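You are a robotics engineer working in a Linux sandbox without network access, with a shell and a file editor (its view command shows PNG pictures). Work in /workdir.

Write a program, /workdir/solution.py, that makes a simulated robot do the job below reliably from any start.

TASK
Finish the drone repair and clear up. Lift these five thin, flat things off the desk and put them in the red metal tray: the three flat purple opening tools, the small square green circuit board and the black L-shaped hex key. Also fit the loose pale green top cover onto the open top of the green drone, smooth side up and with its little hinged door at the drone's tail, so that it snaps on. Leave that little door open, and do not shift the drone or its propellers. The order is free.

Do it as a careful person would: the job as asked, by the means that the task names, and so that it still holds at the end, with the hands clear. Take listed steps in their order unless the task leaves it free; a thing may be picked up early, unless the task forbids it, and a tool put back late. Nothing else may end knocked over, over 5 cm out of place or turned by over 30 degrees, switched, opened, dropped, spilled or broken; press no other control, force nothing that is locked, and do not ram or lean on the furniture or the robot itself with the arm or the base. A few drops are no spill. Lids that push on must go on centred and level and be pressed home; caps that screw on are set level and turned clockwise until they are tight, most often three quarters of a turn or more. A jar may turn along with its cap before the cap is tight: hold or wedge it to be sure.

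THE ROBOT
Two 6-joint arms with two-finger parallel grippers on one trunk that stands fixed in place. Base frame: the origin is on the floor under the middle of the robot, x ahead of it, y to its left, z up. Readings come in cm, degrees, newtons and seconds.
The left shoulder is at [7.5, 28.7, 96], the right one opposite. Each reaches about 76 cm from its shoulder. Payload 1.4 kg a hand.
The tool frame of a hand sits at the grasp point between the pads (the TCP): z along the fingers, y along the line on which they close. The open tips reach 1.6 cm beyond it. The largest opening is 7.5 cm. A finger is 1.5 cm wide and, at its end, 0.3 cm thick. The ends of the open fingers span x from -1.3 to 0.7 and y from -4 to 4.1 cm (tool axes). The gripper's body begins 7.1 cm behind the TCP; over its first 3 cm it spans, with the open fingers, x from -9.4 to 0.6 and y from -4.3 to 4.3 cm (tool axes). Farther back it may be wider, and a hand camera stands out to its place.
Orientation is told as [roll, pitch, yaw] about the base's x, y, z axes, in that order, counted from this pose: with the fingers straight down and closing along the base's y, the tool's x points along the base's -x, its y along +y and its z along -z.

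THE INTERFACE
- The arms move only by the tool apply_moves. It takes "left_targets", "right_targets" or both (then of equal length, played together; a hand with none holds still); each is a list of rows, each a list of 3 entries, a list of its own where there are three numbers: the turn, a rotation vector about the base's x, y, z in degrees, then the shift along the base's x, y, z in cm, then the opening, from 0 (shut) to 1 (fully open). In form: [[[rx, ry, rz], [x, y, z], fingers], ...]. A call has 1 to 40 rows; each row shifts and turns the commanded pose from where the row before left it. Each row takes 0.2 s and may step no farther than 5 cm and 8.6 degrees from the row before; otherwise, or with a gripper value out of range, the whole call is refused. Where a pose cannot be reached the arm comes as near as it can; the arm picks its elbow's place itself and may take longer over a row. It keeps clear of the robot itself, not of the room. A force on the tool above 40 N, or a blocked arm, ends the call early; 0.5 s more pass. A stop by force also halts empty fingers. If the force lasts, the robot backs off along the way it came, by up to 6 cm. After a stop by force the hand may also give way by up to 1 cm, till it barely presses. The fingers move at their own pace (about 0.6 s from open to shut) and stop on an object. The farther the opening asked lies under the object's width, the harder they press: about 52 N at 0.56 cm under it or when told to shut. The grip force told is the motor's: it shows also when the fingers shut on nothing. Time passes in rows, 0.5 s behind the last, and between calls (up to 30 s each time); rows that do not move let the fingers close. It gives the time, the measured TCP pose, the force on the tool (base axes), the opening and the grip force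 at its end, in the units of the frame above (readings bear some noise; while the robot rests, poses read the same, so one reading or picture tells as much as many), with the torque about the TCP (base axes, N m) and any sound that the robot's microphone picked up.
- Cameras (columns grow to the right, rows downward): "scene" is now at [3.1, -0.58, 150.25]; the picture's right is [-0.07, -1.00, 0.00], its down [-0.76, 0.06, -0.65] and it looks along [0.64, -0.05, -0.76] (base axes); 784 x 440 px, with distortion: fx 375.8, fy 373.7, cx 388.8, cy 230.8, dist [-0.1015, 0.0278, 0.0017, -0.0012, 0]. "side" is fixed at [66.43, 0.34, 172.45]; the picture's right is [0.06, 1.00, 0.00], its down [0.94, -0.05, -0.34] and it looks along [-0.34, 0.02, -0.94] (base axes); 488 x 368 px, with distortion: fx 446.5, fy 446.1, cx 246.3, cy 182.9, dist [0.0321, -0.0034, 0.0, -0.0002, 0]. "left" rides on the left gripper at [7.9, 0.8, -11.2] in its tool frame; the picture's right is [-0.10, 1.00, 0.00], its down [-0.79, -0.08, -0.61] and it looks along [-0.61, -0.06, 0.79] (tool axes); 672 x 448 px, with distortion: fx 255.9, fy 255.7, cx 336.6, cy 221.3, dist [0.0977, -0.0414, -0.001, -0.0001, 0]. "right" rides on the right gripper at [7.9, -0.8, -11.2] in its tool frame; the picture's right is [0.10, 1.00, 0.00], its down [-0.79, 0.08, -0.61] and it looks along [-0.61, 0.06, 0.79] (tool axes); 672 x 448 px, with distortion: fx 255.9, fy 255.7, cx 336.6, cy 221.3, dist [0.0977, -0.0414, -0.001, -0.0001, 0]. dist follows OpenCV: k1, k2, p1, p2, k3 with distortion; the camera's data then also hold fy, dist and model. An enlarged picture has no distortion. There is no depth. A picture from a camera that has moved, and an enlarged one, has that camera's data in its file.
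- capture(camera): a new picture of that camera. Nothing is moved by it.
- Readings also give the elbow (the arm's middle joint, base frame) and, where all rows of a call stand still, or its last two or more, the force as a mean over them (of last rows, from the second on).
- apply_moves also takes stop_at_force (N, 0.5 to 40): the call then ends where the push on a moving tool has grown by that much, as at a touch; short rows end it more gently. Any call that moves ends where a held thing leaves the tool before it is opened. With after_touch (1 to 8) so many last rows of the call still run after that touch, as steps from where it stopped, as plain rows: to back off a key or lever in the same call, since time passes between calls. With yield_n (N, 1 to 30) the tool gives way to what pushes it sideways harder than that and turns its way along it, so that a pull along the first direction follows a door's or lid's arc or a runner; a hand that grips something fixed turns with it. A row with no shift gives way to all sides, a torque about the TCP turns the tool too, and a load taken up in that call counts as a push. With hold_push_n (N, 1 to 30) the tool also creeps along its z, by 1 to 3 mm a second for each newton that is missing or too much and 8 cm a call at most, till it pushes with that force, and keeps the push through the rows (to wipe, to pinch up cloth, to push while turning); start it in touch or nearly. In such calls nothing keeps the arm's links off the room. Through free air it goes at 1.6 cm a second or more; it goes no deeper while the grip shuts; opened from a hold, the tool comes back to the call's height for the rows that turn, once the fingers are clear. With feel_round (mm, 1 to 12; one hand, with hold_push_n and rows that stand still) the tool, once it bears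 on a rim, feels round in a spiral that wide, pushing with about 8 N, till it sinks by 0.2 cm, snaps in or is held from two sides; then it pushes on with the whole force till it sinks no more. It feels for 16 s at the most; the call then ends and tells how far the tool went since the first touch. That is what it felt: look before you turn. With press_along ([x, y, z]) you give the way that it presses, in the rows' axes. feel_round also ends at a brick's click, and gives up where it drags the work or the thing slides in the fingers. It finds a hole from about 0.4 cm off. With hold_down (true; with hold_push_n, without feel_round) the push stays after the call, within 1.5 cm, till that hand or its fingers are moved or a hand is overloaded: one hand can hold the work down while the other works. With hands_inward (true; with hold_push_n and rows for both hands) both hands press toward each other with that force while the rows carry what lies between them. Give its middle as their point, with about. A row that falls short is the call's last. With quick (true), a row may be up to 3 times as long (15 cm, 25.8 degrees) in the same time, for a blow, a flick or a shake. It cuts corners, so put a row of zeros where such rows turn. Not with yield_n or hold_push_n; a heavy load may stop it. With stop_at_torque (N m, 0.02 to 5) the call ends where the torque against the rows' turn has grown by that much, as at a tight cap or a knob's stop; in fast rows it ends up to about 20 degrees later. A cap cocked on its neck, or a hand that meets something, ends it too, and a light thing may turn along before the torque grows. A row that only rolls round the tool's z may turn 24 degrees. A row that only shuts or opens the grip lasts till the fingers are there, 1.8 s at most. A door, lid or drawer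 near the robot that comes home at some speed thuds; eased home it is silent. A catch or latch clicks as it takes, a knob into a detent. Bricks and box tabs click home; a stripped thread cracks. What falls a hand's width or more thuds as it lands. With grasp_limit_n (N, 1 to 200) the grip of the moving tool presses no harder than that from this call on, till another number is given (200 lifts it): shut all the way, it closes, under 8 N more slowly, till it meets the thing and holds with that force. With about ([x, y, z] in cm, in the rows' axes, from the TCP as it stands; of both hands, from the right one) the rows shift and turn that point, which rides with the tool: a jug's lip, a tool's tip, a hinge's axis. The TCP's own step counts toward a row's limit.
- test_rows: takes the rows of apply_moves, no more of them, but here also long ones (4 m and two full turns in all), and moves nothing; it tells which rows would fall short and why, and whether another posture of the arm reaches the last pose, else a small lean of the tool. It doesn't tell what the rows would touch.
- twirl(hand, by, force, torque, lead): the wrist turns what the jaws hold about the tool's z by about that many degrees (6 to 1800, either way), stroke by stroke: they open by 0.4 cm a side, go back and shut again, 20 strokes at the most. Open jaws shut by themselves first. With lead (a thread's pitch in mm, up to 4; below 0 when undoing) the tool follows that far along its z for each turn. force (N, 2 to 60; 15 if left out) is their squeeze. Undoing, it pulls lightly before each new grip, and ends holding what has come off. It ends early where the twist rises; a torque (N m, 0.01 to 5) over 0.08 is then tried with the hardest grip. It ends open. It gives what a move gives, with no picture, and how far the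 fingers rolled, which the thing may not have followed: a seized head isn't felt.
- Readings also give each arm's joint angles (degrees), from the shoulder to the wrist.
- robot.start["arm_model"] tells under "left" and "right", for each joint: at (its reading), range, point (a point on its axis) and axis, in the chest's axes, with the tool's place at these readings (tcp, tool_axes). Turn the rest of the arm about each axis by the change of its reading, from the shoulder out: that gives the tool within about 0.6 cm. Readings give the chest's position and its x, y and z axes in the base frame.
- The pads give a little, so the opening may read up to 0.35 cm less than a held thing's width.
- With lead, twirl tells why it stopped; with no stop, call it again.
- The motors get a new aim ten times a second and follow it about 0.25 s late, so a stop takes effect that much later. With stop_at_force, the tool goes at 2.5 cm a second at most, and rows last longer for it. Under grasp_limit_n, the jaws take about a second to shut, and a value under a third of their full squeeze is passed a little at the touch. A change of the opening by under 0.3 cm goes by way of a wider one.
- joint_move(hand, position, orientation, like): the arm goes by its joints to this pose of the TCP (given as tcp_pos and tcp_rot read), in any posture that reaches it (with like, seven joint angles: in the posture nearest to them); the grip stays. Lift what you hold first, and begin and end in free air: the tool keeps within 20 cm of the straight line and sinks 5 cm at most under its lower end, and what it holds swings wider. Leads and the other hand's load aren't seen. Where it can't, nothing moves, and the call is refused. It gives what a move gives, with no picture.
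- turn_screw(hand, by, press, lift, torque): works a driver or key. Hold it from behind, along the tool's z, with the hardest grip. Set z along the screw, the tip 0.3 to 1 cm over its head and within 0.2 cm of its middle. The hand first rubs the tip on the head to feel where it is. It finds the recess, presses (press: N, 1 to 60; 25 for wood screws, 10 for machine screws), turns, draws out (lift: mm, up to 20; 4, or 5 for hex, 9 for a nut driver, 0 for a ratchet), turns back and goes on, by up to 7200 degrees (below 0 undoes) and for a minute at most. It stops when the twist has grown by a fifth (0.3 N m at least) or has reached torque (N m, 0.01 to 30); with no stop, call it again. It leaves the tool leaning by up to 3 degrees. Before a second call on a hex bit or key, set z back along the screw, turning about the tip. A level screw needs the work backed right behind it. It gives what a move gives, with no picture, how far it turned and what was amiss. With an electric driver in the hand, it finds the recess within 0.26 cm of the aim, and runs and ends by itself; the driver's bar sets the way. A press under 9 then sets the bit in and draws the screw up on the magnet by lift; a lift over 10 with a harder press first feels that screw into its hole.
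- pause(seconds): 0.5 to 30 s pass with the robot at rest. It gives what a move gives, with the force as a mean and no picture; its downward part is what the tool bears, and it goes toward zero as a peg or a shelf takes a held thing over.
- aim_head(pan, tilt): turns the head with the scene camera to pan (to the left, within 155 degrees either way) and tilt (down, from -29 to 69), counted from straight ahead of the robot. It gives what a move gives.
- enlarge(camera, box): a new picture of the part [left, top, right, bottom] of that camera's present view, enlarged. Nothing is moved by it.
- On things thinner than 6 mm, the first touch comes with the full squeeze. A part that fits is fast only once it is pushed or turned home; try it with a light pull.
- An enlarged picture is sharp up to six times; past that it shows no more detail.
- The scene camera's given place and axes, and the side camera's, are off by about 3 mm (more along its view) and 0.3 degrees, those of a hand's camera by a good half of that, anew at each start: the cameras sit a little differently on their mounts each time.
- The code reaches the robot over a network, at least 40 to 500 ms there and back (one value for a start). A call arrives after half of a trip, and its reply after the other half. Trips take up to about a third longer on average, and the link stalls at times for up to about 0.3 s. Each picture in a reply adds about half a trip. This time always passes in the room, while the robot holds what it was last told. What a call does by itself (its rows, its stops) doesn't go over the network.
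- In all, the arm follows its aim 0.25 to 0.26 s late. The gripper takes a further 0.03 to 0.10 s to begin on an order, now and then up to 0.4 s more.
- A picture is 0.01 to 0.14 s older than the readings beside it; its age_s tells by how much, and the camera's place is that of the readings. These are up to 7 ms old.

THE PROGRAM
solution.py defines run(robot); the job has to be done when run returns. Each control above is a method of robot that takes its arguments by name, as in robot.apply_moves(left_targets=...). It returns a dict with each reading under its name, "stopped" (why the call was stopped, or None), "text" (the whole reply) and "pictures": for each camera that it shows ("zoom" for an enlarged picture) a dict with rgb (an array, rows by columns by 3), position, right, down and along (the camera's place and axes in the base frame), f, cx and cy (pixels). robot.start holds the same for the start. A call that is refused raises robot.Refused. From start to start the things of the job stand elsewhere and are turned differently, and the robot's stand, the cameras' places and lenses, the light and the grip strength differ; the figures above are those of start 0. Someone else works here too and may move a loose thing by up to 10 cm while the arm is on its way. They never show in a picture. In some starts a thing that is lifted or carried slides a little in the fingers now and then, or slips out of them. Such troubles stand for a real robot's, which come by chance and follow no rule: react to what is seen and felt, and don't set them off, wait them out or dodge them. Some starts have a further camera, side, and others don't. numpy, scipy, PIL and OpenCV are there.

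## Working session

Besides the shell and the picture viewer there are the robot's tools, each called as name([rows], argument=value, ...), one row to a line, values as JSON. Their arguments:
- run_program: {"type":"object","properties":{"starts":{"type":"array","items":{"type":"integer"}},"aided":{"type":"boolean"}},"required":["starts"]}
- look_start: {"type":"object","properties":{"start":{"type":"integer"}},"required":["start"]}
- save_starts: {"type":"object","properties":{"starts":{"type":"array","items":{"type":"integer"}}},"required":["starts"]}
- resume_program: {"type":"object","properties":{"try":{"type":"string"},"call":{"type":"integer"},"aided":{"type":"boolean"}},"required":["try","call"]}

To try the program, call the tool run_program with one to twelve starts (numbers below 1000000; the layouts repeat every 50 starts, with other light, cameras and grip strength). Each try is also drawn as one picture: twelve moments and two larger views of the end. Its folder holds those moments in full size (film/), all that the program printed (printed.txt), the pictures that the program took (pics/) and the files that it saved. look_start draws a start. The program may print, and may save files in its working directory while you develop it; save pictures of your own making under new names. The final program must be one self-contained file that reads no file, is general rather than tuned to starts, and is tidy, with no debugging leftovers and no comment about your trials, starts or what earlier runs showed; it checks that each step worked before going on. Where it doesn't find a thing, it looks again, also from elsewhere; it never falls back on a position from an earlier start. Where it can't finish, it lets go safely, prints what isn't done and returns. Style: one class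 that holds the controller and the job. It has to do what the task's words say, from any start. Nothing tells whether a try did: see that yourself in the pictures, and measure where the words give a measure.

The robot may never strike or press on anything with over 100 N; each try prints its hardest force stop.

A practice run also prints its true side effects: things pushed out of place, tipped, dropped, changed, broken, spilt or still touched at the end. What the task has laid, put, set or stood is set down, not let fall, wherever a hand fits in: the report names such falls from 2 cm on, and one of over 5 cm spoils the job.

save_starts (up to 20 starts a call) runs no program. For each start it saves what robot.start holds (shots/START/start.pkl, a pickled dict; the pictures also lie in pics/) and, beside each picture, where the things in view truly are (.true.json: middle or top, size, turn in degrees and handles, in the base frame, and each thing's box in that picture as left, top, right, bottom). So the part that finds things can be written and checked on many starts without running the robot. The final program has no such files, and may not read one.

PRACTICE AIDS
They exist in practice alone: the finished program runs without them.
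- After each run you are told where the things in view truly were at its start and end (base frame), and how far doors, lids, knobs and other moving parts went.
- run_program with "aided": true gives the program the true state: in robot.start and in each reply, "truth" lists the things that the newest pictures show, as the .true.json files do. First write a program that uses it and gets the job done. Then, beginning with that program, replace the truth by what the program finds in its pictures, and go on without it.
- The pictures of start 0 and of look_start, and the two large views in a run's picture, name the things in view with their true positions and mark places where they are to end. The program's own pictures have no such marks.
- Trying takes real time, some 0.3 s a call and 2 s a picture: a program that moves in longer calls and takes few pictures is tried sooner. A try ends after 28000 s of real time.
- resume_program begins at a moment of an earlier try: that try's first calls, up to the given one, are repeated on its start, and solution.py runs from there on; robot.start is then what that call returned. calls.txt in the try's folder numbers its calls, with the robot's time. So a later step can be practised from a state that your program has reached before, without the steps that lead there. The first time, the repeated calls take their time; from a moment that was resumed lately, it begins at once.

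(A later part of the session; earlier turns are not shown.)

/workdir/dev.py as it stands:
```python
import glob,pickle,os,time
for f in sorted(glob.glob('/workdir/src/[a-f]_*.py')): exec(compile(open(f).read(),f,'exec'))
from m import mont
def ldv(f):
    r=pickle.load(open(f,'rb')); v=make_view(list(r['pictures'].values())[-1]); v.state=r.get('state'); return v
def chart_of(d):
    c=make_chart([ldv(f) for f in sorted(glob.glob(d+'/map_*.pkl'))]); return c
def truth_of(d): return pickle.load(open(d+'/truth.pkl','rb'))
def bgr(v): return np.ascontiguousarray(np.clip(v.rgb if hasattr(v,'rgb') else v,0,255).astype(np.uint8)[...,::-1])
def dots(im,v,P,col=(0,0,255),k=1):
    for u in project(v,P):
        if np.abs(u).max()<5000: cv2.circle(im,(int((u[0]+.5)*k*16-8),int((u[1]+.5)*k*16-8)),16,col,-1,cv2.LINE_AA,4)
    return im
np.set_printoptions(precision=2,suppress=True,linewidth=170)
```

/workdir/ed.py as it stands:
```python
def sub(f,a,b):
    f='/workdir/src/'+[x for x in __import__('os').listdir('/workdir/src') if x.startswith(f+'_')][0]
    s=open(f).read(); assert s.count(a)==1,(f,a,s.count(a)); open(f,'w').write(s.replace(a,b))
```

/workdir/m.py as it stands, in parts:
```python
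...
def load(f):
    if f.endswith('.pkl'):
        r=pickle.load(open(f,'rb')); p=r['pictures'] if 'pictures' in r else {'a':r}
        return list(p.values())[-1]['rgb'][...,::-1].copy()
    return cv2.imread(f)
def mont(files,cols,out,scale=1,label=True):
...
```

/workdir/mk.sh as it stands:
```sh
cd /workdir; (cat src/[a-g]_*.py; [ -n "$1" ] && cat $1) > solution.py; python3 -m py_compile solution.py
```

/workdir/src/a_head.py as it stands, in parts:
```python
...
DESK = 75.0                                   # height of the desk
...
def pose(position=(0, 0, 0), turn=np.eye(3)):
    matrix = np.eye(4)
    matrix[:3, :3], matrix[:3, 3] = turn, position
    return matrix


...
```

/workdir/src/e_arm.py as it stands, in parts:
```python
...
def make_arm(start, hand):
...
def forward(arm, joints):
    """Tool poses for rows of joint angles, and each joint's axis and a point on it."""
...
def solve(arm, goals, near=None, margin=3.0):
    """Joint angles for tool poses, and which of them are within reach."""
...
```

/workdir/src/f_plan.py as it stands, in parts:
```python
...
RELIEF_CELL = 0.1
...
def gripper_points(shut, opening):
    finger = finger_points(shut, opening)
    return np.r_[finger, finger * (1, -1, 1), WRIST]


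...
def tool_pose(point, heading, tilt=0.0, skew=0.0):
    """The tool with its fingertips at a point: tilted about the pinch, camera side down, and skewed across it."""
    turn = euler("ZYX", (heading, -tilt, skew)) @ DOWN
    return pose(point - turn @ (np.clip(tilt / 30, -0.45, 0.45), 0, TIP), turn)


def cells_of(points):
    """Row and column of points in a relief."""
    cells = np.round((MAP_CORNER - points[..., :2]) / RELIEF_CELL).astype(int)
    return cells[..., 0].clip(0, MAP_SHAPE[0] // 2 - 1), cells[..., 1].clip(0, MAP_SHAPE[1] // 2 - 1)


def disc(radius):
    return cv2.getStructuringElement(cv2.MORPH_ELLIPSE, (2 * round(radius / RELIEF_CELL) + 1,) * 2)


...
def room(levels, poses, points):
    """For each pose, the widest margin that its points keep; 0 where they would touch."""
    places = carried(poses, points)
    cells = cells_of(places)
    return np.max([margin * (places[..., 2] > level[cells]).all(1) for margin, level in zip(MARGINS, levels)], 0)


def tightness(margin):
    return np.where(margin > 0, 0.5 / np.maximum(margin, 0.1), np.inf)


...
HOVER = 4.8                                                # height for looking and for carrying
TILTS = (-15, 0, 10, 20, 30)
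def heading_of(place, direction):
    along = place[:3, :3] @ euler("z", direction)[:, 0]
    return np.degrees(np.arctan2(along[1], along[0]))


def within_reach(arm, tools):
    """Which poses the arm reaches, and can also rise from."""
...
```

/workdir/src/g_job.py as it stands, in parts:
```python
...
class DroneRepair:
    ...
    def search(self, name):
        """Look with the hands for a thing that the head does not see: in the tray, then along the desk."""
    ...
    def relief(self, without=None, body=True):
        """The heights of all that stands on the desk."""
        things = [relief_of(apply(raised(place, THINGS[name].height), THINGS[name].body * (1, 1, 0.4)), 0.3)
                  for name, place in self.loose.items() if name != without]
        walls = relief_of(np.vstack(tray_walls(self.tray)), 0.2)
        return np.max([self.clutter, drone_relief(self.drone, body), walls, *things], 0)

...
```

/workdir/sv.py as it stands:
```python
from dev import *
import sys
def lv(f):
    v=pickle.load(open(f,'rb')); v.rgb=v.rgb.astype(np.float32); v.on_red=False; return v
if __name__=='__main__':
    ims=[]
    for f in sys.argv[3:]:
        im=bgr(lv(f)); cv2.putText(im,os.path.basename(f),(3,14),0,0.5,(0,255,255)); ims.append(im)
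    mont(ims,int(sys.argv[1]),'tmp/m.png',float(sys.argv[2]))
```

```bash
        """The pinch that also lets the thing be laid in the tray most easily."""
        levels, pile, berths = ceilings(self.relief(name)), self.pile(), berths_in(self.tray, self.arms[hand])
        costs, best = {}, None
        for option in self.pinches(hand, name)[:40]:
            if best and option.cost + 0.9 > best.total:
                break
            if option.width not in costs:
                costs[option.width] = tightness(room(levels, berths, gripper_points(option.width, option.width + RELEASE)))
            usable = np.isfinite(costs[option.width])
            cost, option.end = best_berth(name, inverse(option.tool) @ self.loose[name], berths[usable],
                                          costs[option.width][usable], self.tray, levels, pile)
            option.total = option.cost + cost
            if option.total < (best.total if best else np.inf):
                best = option
        return best

    def plan_for_drone(self, hand):
        """The pinch that also lets the cover be set on the drone most easily."""
        place, options = self.loose["cover"], self.pinches(hand, "cover")
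        if not options or not on_desk(place):
            return options[0] if options else None
        if room(ceilings(self.relief("cover")), [place], THINGS["cover"].body)[0] < 0.4:
            return None
        levels, width = ceilings(self.relief("cover", body=False)), options[0].width
        ends = np.array([self.drone @ SEAT @ inverse(place) @ option.tool for option in options])
        costs = 2 * tightness(room(levels, ends, gripper_points(width, width + RELEASE))) + [option.cost for option in options]
        costs[~within_reach(self.arms[hand], ends)] = np.inf
        return changed(options[costs.argmin()], end=ends[costs.argmin()], total=costs.min()) if costs.min() < np.inf else None

    def plan(self, name):
        """How to pinch a thing or, where it is hemmed in, how to slide it; with the nearer hand if that can."""
        place = self.loose[name]
        for hand in ("left", "right") if name == "cover" or place[1, 3] > 20 else ("right", "left"):
            plan = self.plan_for_drone(hand) if name == "cover" else self.plan_for_tray(hand, name)
            plan = plan or slide_option(name, place, self.arms[hand], self.relief(name), self.edge)
            if plan:
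                self.note('plan', name, hand, plan)
                return changed(plan, hand=hand, hold=inverse(plan.tool) @ place)
        raise RuntimeError(f"there is no way to get at the {name}")

    def aim(self, name, plan):
        """The plan's tool pose, moved in the desk's plane to where the thing is now seen."""
        moved = self.loose[name] @ inverse(plan.tool @ plan.hold)
        goal = apply(moved, plan.tool[:3, 3] - (0, 0, TIP))
        return pose((*goal[:2], plan.tool[2, 3]), euler("z", yaw_of(moved)) @ plan.tool[:3, :3])

    def fetch(self, name):
        """Pick a thing up, first drawing it into the open if need be. Gives the plan that was used."""
        for _ in range(8):
            plan = self.plan(name)
            hand = plan.hand
            self.opening[hand] = FULL_OPENING
            self.travel(hand, raised(plan.tool, HOVER))
            if self.spot(hand, name) > 0.8:
                continue
            self.grip(hand, plan.opening)
            self.lower(hand, self.aim(name, plan), 2.0)
            if self.spot(hand, name) > 0.8:
                self.rise(hand, HOVER - 2.0)
                continue
            goal = self.aim(name, plan)
            self.settle(hand, raised(goal, 1.0))
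            self.line(hand, raised(goal, -PRESS if on_desk(self.loose[name]) else 0.1), 0.5, touch=True)
            if plan.shift is None:
                self.pinch(name, plan)
                return plan
            self.send(hand, [pose(share * plan.shift) for share in np.linspace(0, 1, 16)])
            self.loose[name] = pose(plan.shift) @ self.loose[name]
            self.rise(hand, HOVER)
            self.grip(hand, FULL_OPENING)
            self.spot(hand, name)
        raise RuntimeError(f"the {name} could not be brought within the fingers")

    def pinch(self, name, plan):
        hand = plan.hand
        self.holds[name].append(plan.hold)
        self.grip(hand, 0, grasp_limit_n=25)
        self.note('shut', name, self.width(hand), self.tool(hand))
        if not max(0.12, plan.width - 0.7) < self.width(hand) < plan.width + 0.6:
            self.grip(hand, plan.opening)
            raise RuntimeError(f"the fingers missed the {name}")
        place = self.loose.pop(name)
        if on_desk(place):
            self.homes[name] = place
        self.held = SimpleNamespace(hand=hand, name=name, width=plan.width, hold=inverse(self.tool(hand)) @ place)
        self.check_hold()
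        if place[0, 3] < self.edge + 4:                        # away from the desk's edge before it goes up
            self.travel(hand, pose((3, 0, 1.8)) @ self.tool(hand))
        self.rise(hand, max(0.5, plan.tool[2, 3] + HOVER - self.tool(hand)[2, 3]))
        self.check_hold()

    def release(self):
        hand, self.held = self.held.hand, None
        self.grip(hand, self.width(hand) + RELEASE)
        self.rise(hand, HOVER)
        self.grip(hand, FULL_OPENING)

    def put_back(self):
        """Lay the thing in the hand where it last lay on the desk."""
        hand, name = self.held.hand, self.held.name
        if self.width(hand) > 0.12 and name in self.homes and not (name == "cover" and self.snapped):
            goal = self.homes[name] @ inverse(self.held.hold)
            self.travel(hand, raised(goal, 2))
            self.look(hand)
            self.lower(hand, goal, 0.2)
            self.loose[name] = self.homes[name]
        self.release()

    # ------------------------------------------------------------ the tray

    def stow(self, name):
        plan = self.fetch(name)
        hand = plan.hand
        self.travel(hand, raised(plan.end, HOVER - 0.4))
        self.check_tray()
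        berths = berths_in(self.tray, self.arms[hand], heading_of(plan.end, 90) - 90 + np.array([-8, 0, 8]), 0.6)
        levels = ceilings(self.relief())
        costs = tightness(room(levels, berths, gripper_points(plan.width, plan.width + RELEASE)))
        cost, goal = best_berth(name, self.held.hold, berths, costs, self.tray, levels, self.pile())
        self.note('berth', cost, goal)
        if cost == np.inf:
            raise RuntimeError(f"the {name} does not fit into the tray as it is held")
        self.lower(hand, goal, 2.0)
        self.check_tray()
        self.lower(hand, goal, 0.2)
        place = self.tool(hand) @ self.held.hold
        self.release()
        if not self.seen_in_tray(name, self.look(hand), place):
            raise RuntimeError(f"the {name} is not seen in the tray")

    def check_tray(self):
        tray, score = fit_tray(self.check_hold(), self.tray)
        self.note('tray', score, inverse(self.tray) @ tray)
        if score < 0.4:
            raise RuntimeError("the tray is no longer where it was")
        self.tray = tray

    # ------------------------------------------------------------ the cover

    def fit_cover(self):
        if not on_desk(self.loose["cover"]):
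            if self.press_cover("left"):
                return
            self.fetch("cover")
            self.put_back()
        self.inspect_drone("left")
        hand, seat = self.fetch("cover").hand, self.drone @ SEAT
        self.travel(hand, raised(seat @ inverse(self.held.hold), 3))
        for height in (1.3, 0.6):
            view = self.check_hold()
            shown = arms_shown(hiding(view, [apply(self.tool(hand) @ self.held.hold, THINGS["cover"].body)]), self.drone)
            self.note('arms', shown)
            if shown < 0.5:
                raise RuntimeError("the drone is no longer where it was")
            self.lower(hand, seat @ inverse(self.held.hold), height)
        self.push_home(hand, seat @ inverse(self.held.hold), np.arange(0.2, -1.1, -0.25))
        self.release()
        if not self.press_cover(hand):
            raise RuntimeError("the cover has not snapped on")

    def inspect_drone(self, hand):
        self.opening[hand] = FULL_OPENING
        self.travel(hand, tool_pose(self.drone[:3, 3] + (0, 0, 9), 0, 10))
        drone, score = fit_drone([self.look(hand)], self.drone, NEARLY_LEVEL)
        self.note('drone', score, drone)
        if score < 0.5:
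            raise RuntimeError("the drone is no longer where it was")
        self.drone = drone

    def push_home(self, hand, goal, heights):
        """Bear down, little by little, until the cover snaps."""
        for height in heights:
            if self.snapped:
                break
            self.line(hand, raised(goal, height), 0.4, touch=True)
            self.note('down', height, self.snapped, inverse(goal) @ self.tool(hand))

    def press_cover(self, hand):
        """Whether the cover lies in its seat; it is pressed from above if it has not been heard to snap."""
        seat = self.drone @ SEAT
        top = tool_pose(apply(seat, (-0.6, 0, 1.2)), 0, 10)
        if np.linalg.norm((self.tool(hand) - seat)[:3, 3]) > 12:
            self.travel(hand, raised(top, HOVER))
        for pressed in (False, True):
            view = self.look(hand)
            place, score = fit_cover([view], seat, NEARLY_LEVEL * 0.3)
            self.note('seated', score, self.snapped, inverse(seat) @ place)
            offset = np.abs(apply(inverse(seat) @ place, THINGS["cover"].body) - THINGS["cover"].body).mean(0)
            if self.snapped or pressed or score < 0.4 or offset.max() > 0.7:
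                break
            top = tool_pose(apply(place, (-0.6, 0, 1.2)), heading_of(self.tool(hand), 90) - 90, 10)
            self.grip(hand, 1.5)
            self.lower(hand, top, 0.6)
            self.push_home(hand, top, (-0.2, -0.7, -1.3, -2.0))
            self.rise(hand, HOVER)
            self.grip(hand, FULL_OPENING)
        self.seated = score > 0.4 and offset.max() < (0.8 if self.snapped else 0.15)
        return self.seated

    # ------------------------------------------------------------ the whole job

    def next_thing(self):
        """Things that lie in the open come first, so that they make room for the others."""
        def difficulty(name):
            if name not in self.loose:
                return self.failures[name], 3
            return self.failures[name], 2 if name == "cover" else int(not self.pinches("right", name))

        return min((name for name in self.missing() if self.failures[name] < TRIES), key=difficulty, default=None)

    def work(self):
        """Deal with one thing after another."""
        while name := self.next_thing():
            self.failures[name] += 1
            if name not in self.loose:
                self.failures[name] += 2
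                self.search(name)
            if name == "cover":
                self.fit_cover()
            elif name in self.loose:
                self.stow(name)
            self.loose.pop(name, None)

    def clear_hands(self):
        """Let go safely of whatever is held, and take both hands out of the way."""
        for _ in range(3):
            try:
                if self.held:
                    self.put_back()
                for hand in PARK:
                    self.park(hand)
                return
            except (RuntimeError, self.robot.Refused) as setback:
                print("Setback:", setback)

    def run(self):
        for _ in range(3 * TRIES):
            try:
                self.take_stock()
                self.work()
                break
            except (RuntimeError, self.robot.Refused) as setback:
                print("Setback:", setback)
                self.note('SETBACK', setback)
            finally:
                self.clear_hands()
        for name in self.missing():
            print(f"Not done: the {name} is not", "on the drone." if name == "cover" else "in the tray.")
        if not self.missing():
            print("Done: the five things are in the tray and the cover is on the drone.")


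def run(robot):
    DroneRepair(robot).run()
E
python3 - <<'E'
from ed import sub
sub('d','''def laid_flat(''','''def better(*fits):
    """Of pairs of a pose and its score, the best."""
    return max(fits, key=lambda fit: fit[1])


def on_desk(place):
    return place[2, 3] < DESK + 1.5


def laid_flat(''')
sub('d','    return max(fits, key=lambda fit: fit[1])\n\n\ndef on_desk','    return max(fits, key=lambda fit: fit[1])\n\n\ndef on_desk')
sub('d',"side, 0.8))\n    return max(fits, key=lambda fit: fit[1])","side, 0.8))\n    return better(*fits)")
E
python3 - <<'E'
s=open('/workdir/xdbg.py').read()
s=s.replace("v.held=s.held[h];","v.held=s.held and dict(vars(s.held)); v.tray=s.tray; v.drone=s.drone;")
s=s.replace("if x.shift is not None: return 'SLIDE '+tp(x.tool)+' by '+str(x.shift)","if x.shift is not None: return 'SLIDE '+tp(x.tool)+' by '+str(x.shift)\n        if not hasattr(x,'end'): return tp(x.tool)")
s=s.replace("print('stowed',len(s.stowed),'snapped',s.snapped,'t'","print('snapped',s.snapped,'t'")
open('/workdir/xdbg.py','w').write(s)
s=open('/workdir/sv.py').read()
s=s.replace("v.rgb=v.rgb.astype(np.float32); return v","v.rgb=v.rgb.astype(np.float32); v.on_red=False; return v")
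open('/workdir/sv.py','w').write(s)
E
cat > t11.py <<'E'
import sys,time
exec(open('/workdir/solution.py').read())
from sv import lv
for i in sys.argv[1:]:
    st=pickle.load(open(f'/workdir/shots/{i}/start.pkl','rb'))
    s=X(SimpleNamespace(start=st)); s.note=lambda *a: print('  ',*[fmt(x) for x in a]) if a[0]=='plan' and (a[1]=='cover' or a[3].shift is not None or a[3].total>5 or a[2]=='left') else None
    def survey():
        s.chart=lv(f'/workdir/tmp/chart{i}.v'); s.chart.hidden=cv2.dilate(np.uint8(~s.chart.seen), np.ones((5, 5))); s.edge,s.clutter=study_desk(s.chart)
    s.survey=survey
    t=time.time(); s.take_stock(); print(i,'stock %.1f s'%(time.time()-t),len(s.loose),'edge %.1f'%s.edge); t=time.time()
    while s.loose:
        name=s.next_thing(); s.failures[name]=9
        try:
            p=s.plan(name)
            if p.shift is not None:
                s.loose[name]=pose(p.shift)@s.loose[name]; p=s.plan(name)
            if p.shift is None and name!='cover': s.stowed[name]=inverse(s.tray)@p.end@p.hold
        except RuntimeError as e: print('  ',e)
        s.loose.pop(name)
    print('   plan %.1f s'%(time.time()-t))
E
sh mk.sh xdbg.py && (python3 t11.py 0 1 2 3 4 5 > tmp/o1.txt 2>&1 & python3 t11.py 6 7 8 9 10 11 > tmp/o2.txt 2>&1; wait; cat tmp/o1.txt tmp/o2.txt)
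```

```text
0 stock 18.8 s 6 edge 35.2
   plan case opener right 57.10 -8.74 75.22 h80 t30 s0 op4.0 cost 2.4/5.2 -> 42.50 -2.26 76.32 h-60 t30 s0
   plan board right 37.53 -28.25 75.06 h16 t10 s0 op6.2 cost 1.1/5.4 -> 44.58 -1.16 76.56 h75 t10 s0
   plan cover left 47.83 32.21 75.23 h-88 t30 s-0 op7.2 cost 2.4/6.4 -> 48.02 17.59 78.49 h-7 t33 s-1
   plan 36.3 s
1 stock 17.2 s 6 edge 29.8
   plan cover left SLIDE 42.54 36.56 76.30 h-88 t-0 s0 by [-1.04  5.91  0.  ]
   plan cover left 41.51 42.15 75.00 h92 t-0 s0 op7.2 cost 1.0/3.2 -> 44.13 13.59 78.26 h-13 t-3 s1
   plan 36.0 s
2 stock 17.6 s 6 edge 34.8
   plan board right 47.56 -41.59 75.15 h-119 t20 s0 op6.2 cost 1.6/6.3 -> 51.85 -3.15 76.65 h90 t20 s0
   plan cover left 47.66 30.99 75.22 h-88 t30 s0 op7.2 cost 2.4/6.4 -> 41.20 13.28 78.48 h-3 t32 s-2
   plan 31.1 s
3 stock 17.9 s 6 edge 30.1
   plan wedge right 41.05 -10.59 75.15 h-5 t20 s-0 op2.8 cost 2.8/5.7 -> 40.34 -0.56 76.50 h60 t30 s0
   plan pry tool right 45.90 -13.45 75.00 h10 t-0 s0 op2.5 cost 1.0/5.1 -> 39.07 -2.59 76.34 h105 t10 s-0
   plan case opener right 49.28 -24.21 75.00 h-27 t-0 s0 op4.0 cost 1.0/6.2 -> 39.87 -3.74 76.73 h150 t10 s0
   plan board right 45.74 -31.40 75.06 h-51 t10 s0 op6.2 cost 1.1/7.9 -> 39.58 -1.90 77.42 h0 t20 s0
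   plan cover left 42.68 32.21 75.23 h-88 t30 s0 op7.2 cost 2.4/4.6 -> 41.79 11.82 78.48 h-13 t32 s-1
   plan 36.5 s
4 stock 15.6 s 6 edge 39.8
   plan hex key right 39.87 -18.20 75.00 h-85 t-0 s-9 op2.3 cost 3.8/5.7 -> 50.60 -2.51 75.24 h-75 t-0 s0
   plan case opener right 56.88 -26.89 75.15 h75 t20 s0 op3.2 cost 2.8/5.6 -> 52.06 -3.19 76.25 h30 t20 s0
   plan board right 62.49 -26.95 75.22 h18 t30 s0 op6.6 cost 2.6/7.5 -> 53.88 -4.81 76.72 h90 t30 s-0
   plan pry tool right SLIDE 60.55 -15.50 75.62 h12 t30 s0 by [-5.64 -2.05  0.  ]
   plan pry tool right 54.15 -15.84 75.12 h-78 t-15 s0 op2.5 cost 1.5/6.9 -> 51.50 -0.98 76.92 h-90 t-15 s0
   plan cover left SLIDE 52.57 31.47 76.30 h-88 t-0 s0 by [3.06 2.57 0.  ]
   plan cover left 55.63 33.97 75.22 h-88 t30 s-0 op7.2 cost 2.4/4.6 -> 46.02 14.07 78.48 h11 t32 s-1
   plan 32.8 s
5 stock 16.9 s 6 edge 34.8
   plan board right 56.69 -32.42 75.06 h16 t10 s0 op6.2 cost 1.1/5.5 -> 47.76 -3.13 76.56 h60 t10 s0
   plan cover left 47.59 31.06 75.00 h92 t-0 s0 op7.2 cost 1.0/3.2 -> 43.76 14.20 78.27 h-99 t-2 s1
   plan 32.5 s
6 stock 19.6 s 6 edge 39.5
   there is no way to get at the case opener
   plan cover left SLIDE 52.25 36.79 76.30 h-88 t-0 s0 by [1.04 5.91 0.  ]
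   plan cover left 53.30 42.37 75.00 h92 t-0 s0 op7.2 cost 1.0/3.2 -> 52.49 18.73 78.27 h58 t-2 s1
   plan 32.9 s
7 stock 17.4 s 6 edge 34.6
   plan board right 48.24 -39.32 75.00 h41 t-0 s0 op6.2 cost 1.0/5.6 -> 49.33 -2.12 76.50 h-75 t-0 s0
   plan cover left SLIDE 47.10 31.11 76.30 h93 t-0 s0 by [6.89 5.79 0.  ]
   plan cover left 53.99 36.89 75.06 h93 t10 s0 op7.2 cost 1.1/3.3 -> 43.15 12.44 78.30 h19 t7 s1
   plan 33.6 s
8 stock 18.1 s 6 edge 34.9
   plan board right 42.91 -44.94 75.00 h11 t-0 s0 op6.6 cost 1.2/5.8 -> 49.80 -7.31 76.50 h-90 t-0 s0
   plan cover left 47.66 26.11 75.00 h92 t-0 s0 op7.2 cost 1.0/5.0 -> 45.23 9.78 78.27 h74 t-2 s1
   plan 37.2 s
9 stock 17.7 s 6 edge 39.8
   plan case opener right 58.98 -20.46 75.15 h25 t20 s-0 op4.0 cost 1.6/5.2 -> 55.17 0.58 76.79 h60 t30 s0
   plan board right 47.76 -38.07 75.15 h10 t20 s0 op6.2 cost 1.6/7.0 -> 57.25 0.33 77.13 h45 t30 s0
   plan cover left SLIDE 52.65 32.03 76.30 h-88 t-0 s0 by [-1.56  8.86  0.  ]
   plan cover left 51.09 40.83 75.23 h-88 t30 s0 op7.2 cost 2.4/6.4 -> 50.48 15.88 78.48 h-73 t32 s-1
   plan 26.6 s
10 stock 16.2 s 6 edge 29.7
   plan board right 35.19 -24.68 75.00 h52 t-0 s0 op6.2 cost 1.0/5.4 -> 42.52 3.15 76.50 h-75 t-0 s0
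   plan wedge left SLIDE 40.85 -6.35 75.55 h-94 t20 s0 by [-2.   -3.46  0.  ]
   plan wedge right 38.28 -9.35 75.00 h-4 t-0 s0 op3.5 cost 1.2/6.5 -> 44.46 0.62 77.14 h30 t10 s0
   plan cover left 42.16 36.51 75.00 h93 t-0 s0 op7.2 cost 1.0/5.0 -> 43.84 19.34 78.27 h-80 t-2 s1
   plan 46.8 s
11 stock 16.3 s 6 edge 39.9
   plan pry tool right 60.15 -21.86 75.15 h24 t20 s0 op2.5 cost 2.0/5.0 -> 53.66 -9.47 76.25 h60 t20 s0
   plan case opener right 61.10 -28.58 75.22 h62 t30 s0 op4.0 cost 2.4/7.2 -> 55.69 -7.23 76.72 h90 t30 s-0
   plan board right 50.90 -34.25 75.06 h90 t10 s0 op6.6 cost 1.3/6.5 -> 52.38 -10.00 76.96 h120 t10 s0
   plan cover left 52.75 26.14 75.22 h-88 t30 s-0 op7.2 cost 2.4/6.4 -> 47.58 8.18 78.49 h-7 t32 s-1
   plan 29.3 s
```

```bash
cd /workdir && grep -n "stock\|plan case\|spot case" runs/019_start6/log.txt | head -14 | cut -c1-140; python3 - <<'E'
from sv import *
ims=[]
for i in (6,4,10,11):
    c=lv(f'tmp/chart{i}.v'); ims.append(bgr(c)[0:900,900:2100])
mont(ims,2,'tmp/m.png',0.5)
import json
st=pickle.load(open('shots/0/start.pkl','rb')); a=make_arm(st,'right')
for tilt in (0,10,20,30,40):
    out=[]
    for r in np.arange(44,66,0.5):
        T=tool_pose(np.array([7.5+r,-28.7,DESK+HOVER]),0,tilt); j,g=solve(a,T)
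        if g[0] and j[0,2]>40: far=r
        if g[0] and j[0,2]>33.5: far2=r
    print(tilt,far,far2)
print(a.points)
E
```

```text
3:   8 L00 stock hex key 0.84 [42.54 -20.43 75.00 | 0.0 0.0 -107.6]
4:   8 L00 stock wedge 0.97 [44.70 -9.86 75.00 | 0.0 0.0 83.5]
5:   8 L00 stock pry tool 0.95 [56.63 -18.89 75.00 | 0.0 0.0 -1.7]
6:   8 L00 stock case opener 0.96 [61.32 -7.21 75.00 | 0.0 0.0 87.0]
7:   8 L00 stock board 0.97 [51.12 -11.33 75.00 | 0.0 0.0 113.0]
8:   8 L00 stock cover 0.66 [51.91 35.26 75.00 | -0.0 0.0 -87.7]
45: 173 L21 plan case opener SLIDE 61.74 -6.63 75.62 h-3 t30 s-0 by [-1.56 -8.86  0.  ]
46: 178 L22 spot case opener 0.91 [61.31 -7.22 75.00 | 0.0 0.0 88.2]
47: 188 L23 spot case opener 0.96 [61.24 -7.25 75.00 | 0.0 0.0 85.9]
48: 201 L24 spot case opener 0.75 [61.03 -12.04 75.00 | 0.0 0.0 86.4]
49: 201 L24 plan case opener SLIDE 61.46 -11.47 75.62 h-4 t30 s-0 by [-4.5  -7.79  0.  ]
50: 205 L25 spot case opener 0.93 [61.06 -12.00 75.00 | 0.0 0.0 86.5]
51: 214 L26 spot case opener 1.01 [61.00 -12.03 75.00 | 0.0 0.0 86.4]
52: 227 L27 spot case opener 0.77 [58.67 -16.49 75.00 | 0.0 0.0 85.8]
0 45.0 46.0
10 49.5 50.0
20 54.0 54.5
30 58.5 59.0
40 63.0 63.5
[[  6.   -30.    91.92]
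 [  7.77 -29.06  96.01]
 [ 11.88 -26.88 122.  ]
 [ 34.04 -15.13 124.72]
 [ 37.6  -13.24 117.36]
 [ 34.15 -15.08 113.79]]
```

View /workdir/tmp/m.png

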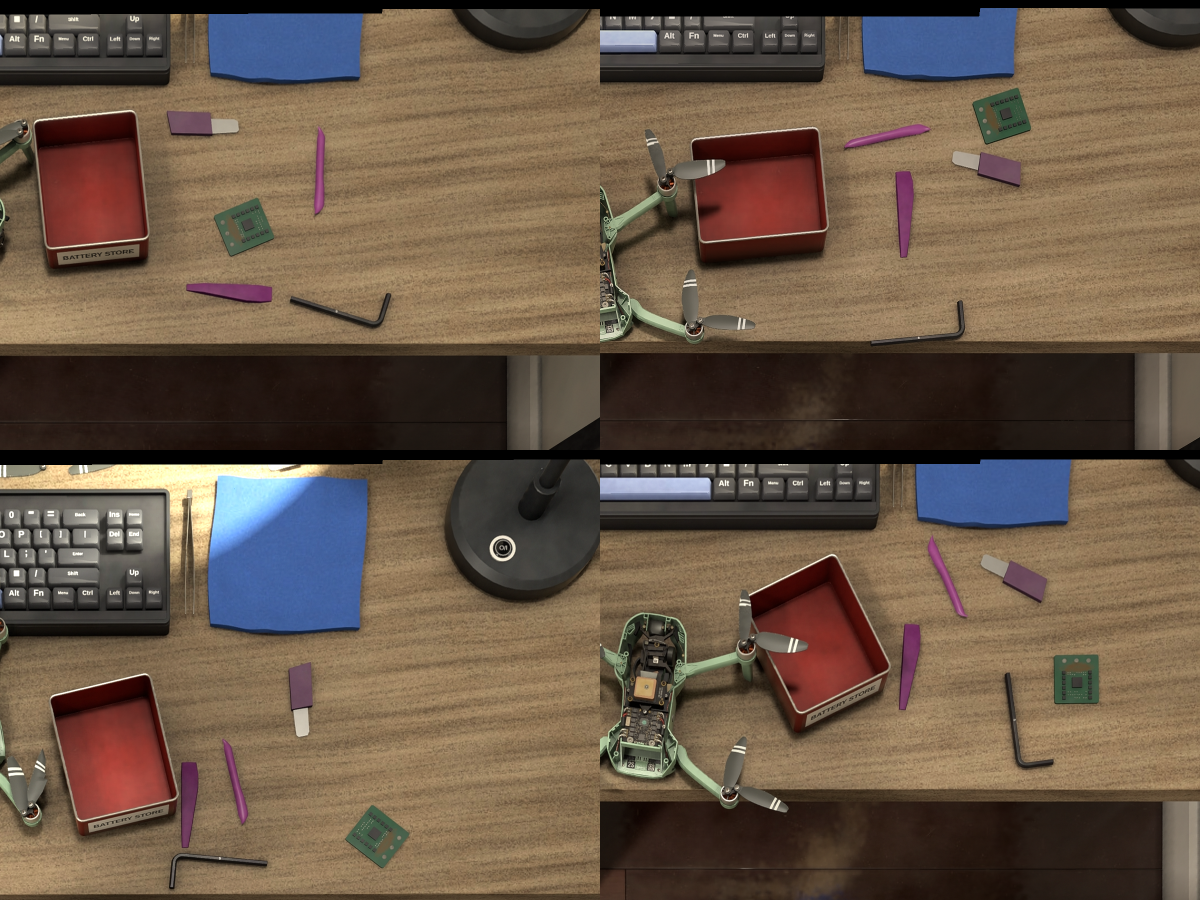

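```bash
cd /workdir && python3 - <<'E'
from ed import sub
sub('f','''    turns = (0, 90, 180, 270) if width > 2.5 else (90, 270)
    ways = list(product(heading_of(place, direction) + np.array(turns), TILTS))
    tools = np.array([tool_pose(point, *way) for way in ways])
    opening = 1.5 if name == "cover" else 2.2
    for shift in sorted(shifts, key=trouble)[:10]:
        stations = [pose(share * shift) @ tools for share in (0, 0.5, 1)]
        costs = tightness(np.min([room(levels, poses, gripper_points(opening, opening)) for poses in stations], 0))
        costs += [(tilt / 25) ** 2 for _, tilt in ways]
        costs[~(within_reach(arm, tools) & within_reach(arm, stations[-1]))] = np.inf
        if costs.min() < 8:
            return SimpleNamespace(tool=tools[costs.argmin()], opening=opening, shift=shift)
    return None
''','''    ways = list(product(range(0, 360, 30), (*TILTS, 40)))
    tools = np.array([tool_pose(point, heading_of(place, direction) + turn, tilt) for turn, tilt in ways])
    apart = [turn % (90 if width > 2.5 else 180) == 90 % (90 if width > 2.5 else 180) for turn, _ in ways]
    openings = np.where(apart, 1.5 if width > 2.5 else 2.2, 0.3)   # tips apart along the thing keep it from turning
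    awkward = np.where(within_reach(arm, tools), [(tilt / 25) ** 2 for _, tilt in ways] + (openings < 1), np.inf)
    for shift in sorted(shifts, key=trouble)[:10]:
        costs = np.where(within_reach(arm, pose(shift) @ tools), awkward, np.inf)
        for opening in set(openings):
            chosen, points = openings == opening, gripper_points(opening, opening)
            costs[chosen] += tightness(np.min([room(levels, pose(share * shift) @ tools[chosen], points)
                                               for share in (0, 0.3, 0.6, 1)], 0))
        if costs.min() < 8:
            return SimpleNamespace(tool=tools[costs.argmin()], opening=openings[costs.argmin()], shift=shift)
    return None
''')
sub('f','''    apart = [turn % (90 if width > 2.5 else 180) == 90 % (90 if width > 2.5 else 180) for turn, _ in ways]
''','''    apart = [turn in (90, 270) or turn in (0, 180) and width > 2.5 for turn, _ in ways]
''')
E
sh mk.sh xdbg.py; python3 -m cProfile -o tmp/prof t11.py 6 10; python3 - <<'E'
import pstats
p=pstats.Stats('/workdir/tmp/prof'); import io
s=io.StringIO(); p.stream=s; p.sort_stats('cumtime').print_stats(32)
for l in s.getvalue().splitlines()[7:]: print(l[:45],l[45:].split('/')[-1][:50])
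E
```

```text
6 stock 15.8 s 6 edge 39.5
   plan case opener right SLIDE 61.70 -6.63 75.69 h-3 t40 s0 by [-8.46 -3.08  0.  ]
   plan case opener right 52.91 -9.37 75.15 h87 t20 s-0 op4.0 cost 1.6/5.6 -> 55.42 4.56 76.94 h30 t30 s0
   plan cover left SLIDE 52.25 36.79 76.30 h-88 t-0 s0 by [1.04 5.91 0.  ]
   plan cover left 53.30 42.37 75.00 h92 t-0 s0 op7.2 cost 1.0/3.2 -> 52.49 18.73 78.27 h58 t-2 s1
   plan 30.5 s
10 stock 14.9 s 6 edge 29.7
   plan board right 35.19 -24.68 75.00 h52 t-0 s0 op6.2 cost 1.0/5.4 -> 42.52 3.15 76.50 h-75 t-0 s0
   plan wedge right SLIDE 40.88 -5.93 75.40 h-64 t-0 s0 by [-0.69 -3.94  0.  ]
   plan wedge right 39.59 -9.82 75.00 h-4 t-0 s0 op3.5 cost 1.2/6.5 -> 44.46 0.62 77.14 h30 t10 s0
   plan cover left 42.16 36.51 75.00 h93 t-0 s0 op7.2 cost 1.0/5.0 -> 43.84 19.34 78.27 h-80 t-2 s1
   plan 43.3 s
   ncalls  tottime  percall  cumtime  percall  filename:lineno(function)
    536/1    0.077    0.000  107.169  107.169  {built-in method builtins.exec}
        1    0.002    0.002  107.168  107.168  t11.py:1(<module>)
       15    0.024    0.002   58.808    3.921  <string>:1159(plan)
       12    0.046    0.004   54.659    4.555  <string>:1129(plan_for_tray)
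      128    0.014    0.000   48.802    0.381  <string>:738(within_reach)
      244   13.529    0.055   48.778    0.200  <string>:558(solve)
       12    0.023    0.002   37.772    3.148  <string>:802(berths_in)
        2    0.004    0.002   30.673   15.336  <string>:1052(take_stock)
       12    0.009    0.001   24.921    2.077  <string>:1040(find_on_desk)
       13    0.006    0.000   24.869    1.913  <string>:513(find_thing)
     5412   19.963    0.004   23.921    0.004  <string>:544(forward)
       23    0.293    0.013   23.184    1.008  <string>:299(best_match)
       45    0.003    0.000   22.369    0.497  <string>:1124(pinches)
     3100    0.236    0.000   22.116    0.007  {built-in method builtins.sum}
     3072    0.020    0.000   21.879    0.007  <string>:309(<genexpr>)
     1746   21.859    0.013   21.859    0.013  {filter2D}
11979/11921    0.005    0.000   14.985    0.0 01 {built-in method builtins.min}
       12    0.000    0.000   14.980    1.248  <string>:1331(next_thing)
       42    0.036    0.001   14.979    0.357  <string>:1333(difficulty)
       45    0.107    0.002   12.682    0.282  <string>:747(pinch_options)
      982   10.224    0.010   10.224    0.010  {dilate}
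       65    0.014    0.000    9.955    0.153  <string>:1106(relief)
       65    0.037    0.001    8.351    0.128  <string>:663(drone_relief)
      655    0.024    0.000    7.652    0.012  <string>:656(relief_of)
      537    2.138    0.004    5.563    0.010  <string>:716(room)
      280    0.248    0.001    5.062    0.018  <string>:810(best_berth)
     5338    3.918    0.001    4.202    0.001 _linalg.py:382(solve)
       65    0.820    0.013    3.935    0.061  <string>:705(ceilings)
        2    0.000    0.000    3.870    1.935  <string>:391(find_drone)
       13    0.060    0.005    2.806    0.216  <string>:346(fit_lines)
     2798    1.773    0.001    2.462    0.001  <string>:646(cells_of)
    49486    2.398    0.000    2.398    0.000  {method 'reduce' of 'numpy.ufunc' objects}
 
 
```

```bash
cd /workdir && python3 - <<'E'
from ed import sub
sub('e','''        joints = np.broadcast_to(near, (len(goals), 6))
    for _ in range(30):
        tools, axes, points = forward(arm, joints)
        turn = Rotation.from_matrix(goals[:, :3, :3] @ tools[:, :3, :3].transpose(0, 2, 1)).as_rotvec()
        error = np.c_[goals[:, :3, 3] - tools[:, :3, 3], 20 * turn]
        if np.abs(error).max() < 0.002:
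            break
        rates = np.concatenate([np.cross(axes, tools[:, None, :3, 3] - points), 20 * axes], 2)
        step = np.linalg.solve(rates @ rates.transpose(0, 2, 1) + np.eye(6), rates @ error[..., None])[..., 0]
        joints = np.clip(joints + np.degrees(step).clip(-20, 20), arm.range[:, 0] + margin, arm.range[:, 1] - margin)
    return joints, np.linalg.norm(error, axis=1) < 0.05
''','''        joints = near + np.zeros((len(goals), 6))
    misses, busy = np.full(len(goals), np.inf), np.arange(len(goals))
    for count in range(30):
        tools, axes, points = forward(arm, joints[busy])
        turn = Rotation.from_matrix(goals[busy, :3, :3] @ tools[:, :3, :3].transpose(0, 2, 1)).as_rotvec()
        error = np.c_[goals[busy, :3, 3] - tools[:, :3, 3], 20 * turn]
        rates = np.concatenate([np.cross(axes, tools[:, None, :3, 3] - points), 20 * axes], 2)
        step = np.linalg.solve(rates @ rates.transpose(0, 2, 1) + np.eye(6), rates @ error[..., None])[..., 0]
        joints[busy] = np.clip(joints[busy] + np.degrees(step).clip(-20, 20), *(arm.range + (margin, -margin)).T)
        miss = np.linalg.norm(error, axis=1)
        gaining = (miss > 0.003) & ((count < 6) | (miss < 0.97 * misses[busy]))
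        misses[busy] = miss
        busy = busy[gaining]
        if not len(busy):
            break
    return joints, misses < 0.05
''')
sub('f','''    np.maximum.at(relief, cells_of(points), points[:, 2] - DESK)
    return cv2.dilate(relief, disc(radius))
''','''    cells, reach = cells_of(points), round(radius / RELIEF_CELL)
    np.maximum.at(relief, cells, points[:, 2] - DESK)
    box = tuple(slice(max(0, index.min() - reach), index.max() + reach + 1) for index in cells)
    relief[box] = cv2.dilate(relief[box], disc(radius))
    return relief
''')
E
sh mk.sh xdbg.py; python3 t11.py 6 10
cat > sm.py <<'E'
import sys,glob,re
# summary of the logs of a run: only what is unusual
for d in sorted(glob.glob('runs/'+sys.argv[1]+'*'),key=lambda d:int(d.split('start')[1])):
    print('==',d); 
    try: L=open(d+'/log.txt').read().splitlines()
    except: continue
    for l in L:
        w=l.split(); k=w[2]; m=re.search(r' (-?\d\.\d\d)( \[| True| False|$)',l); sc=float(m.group(1)) if m else 1
        show= k in('SETBACK','UNLOCATED','search') or k=='EVENT' and 'snap' not in l or 'SLIDE' in l or k in('spot','stock','drone','tray','arms','seated') and sc<0.62 or k in('hold','in') and sc<0.42
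        if len(sys.argv)>2 and re.search(sys.argv[2],l): show=True
        if show: print(re.sub(r'; the commanded.*one','',l)[:140])
E
```

```text
6 stock 16.6 s 6 edge 39.5
   plan case opener right SLIDE 61.70 -6.63 75.69 h-3 t40 s0 by [-8.46 -3.08  0.  ]
   plan case opener right 52.91 -9.37 75.15 h87 t20 s-0 op4.0 cost 1.6/5.6 -> 55.42 4.56 76.94 h30 t30 s0
   plan cover left SLIDE 52.25 36.79 76.30 h-88 t-0 s0 by [1.04 5.91 0.  ]
   plan cover left 53.30 42.37 75.00 h92 t-0 s0 op7.2 cost 1.0/3.2 -> 52.49 18.73 78.27 h58 t-2 s1
   plan 11.1 s
10 stock 13.7 s 6 edge 29.7
   plan board right 35.19 -24.68 75.00 h52 t-0 s0 op6.2 cost 1.0/5.4 -> 42.52 3.15 76.50 h-75 t-0 s0
   plan wedge right SLIDE 40.88 -5.93 75.40 h-64 t-0 s0 by [-0.69 -3.94  0.  ]
   plan wedge right 39.59 -9.82 75.00 h-4 t-0 s0 op3.5 cost 1.2/6.5 -> 44.46 0.62 77.14 h30 t10 s0
   plan cover left 42.16 36.51 75.00 h93 t-0 s0 op7.2 cost 1.0/5.0 -> 43.84 19.34 78.27 h-80 t-2 s1
   plan 16.4 s
```

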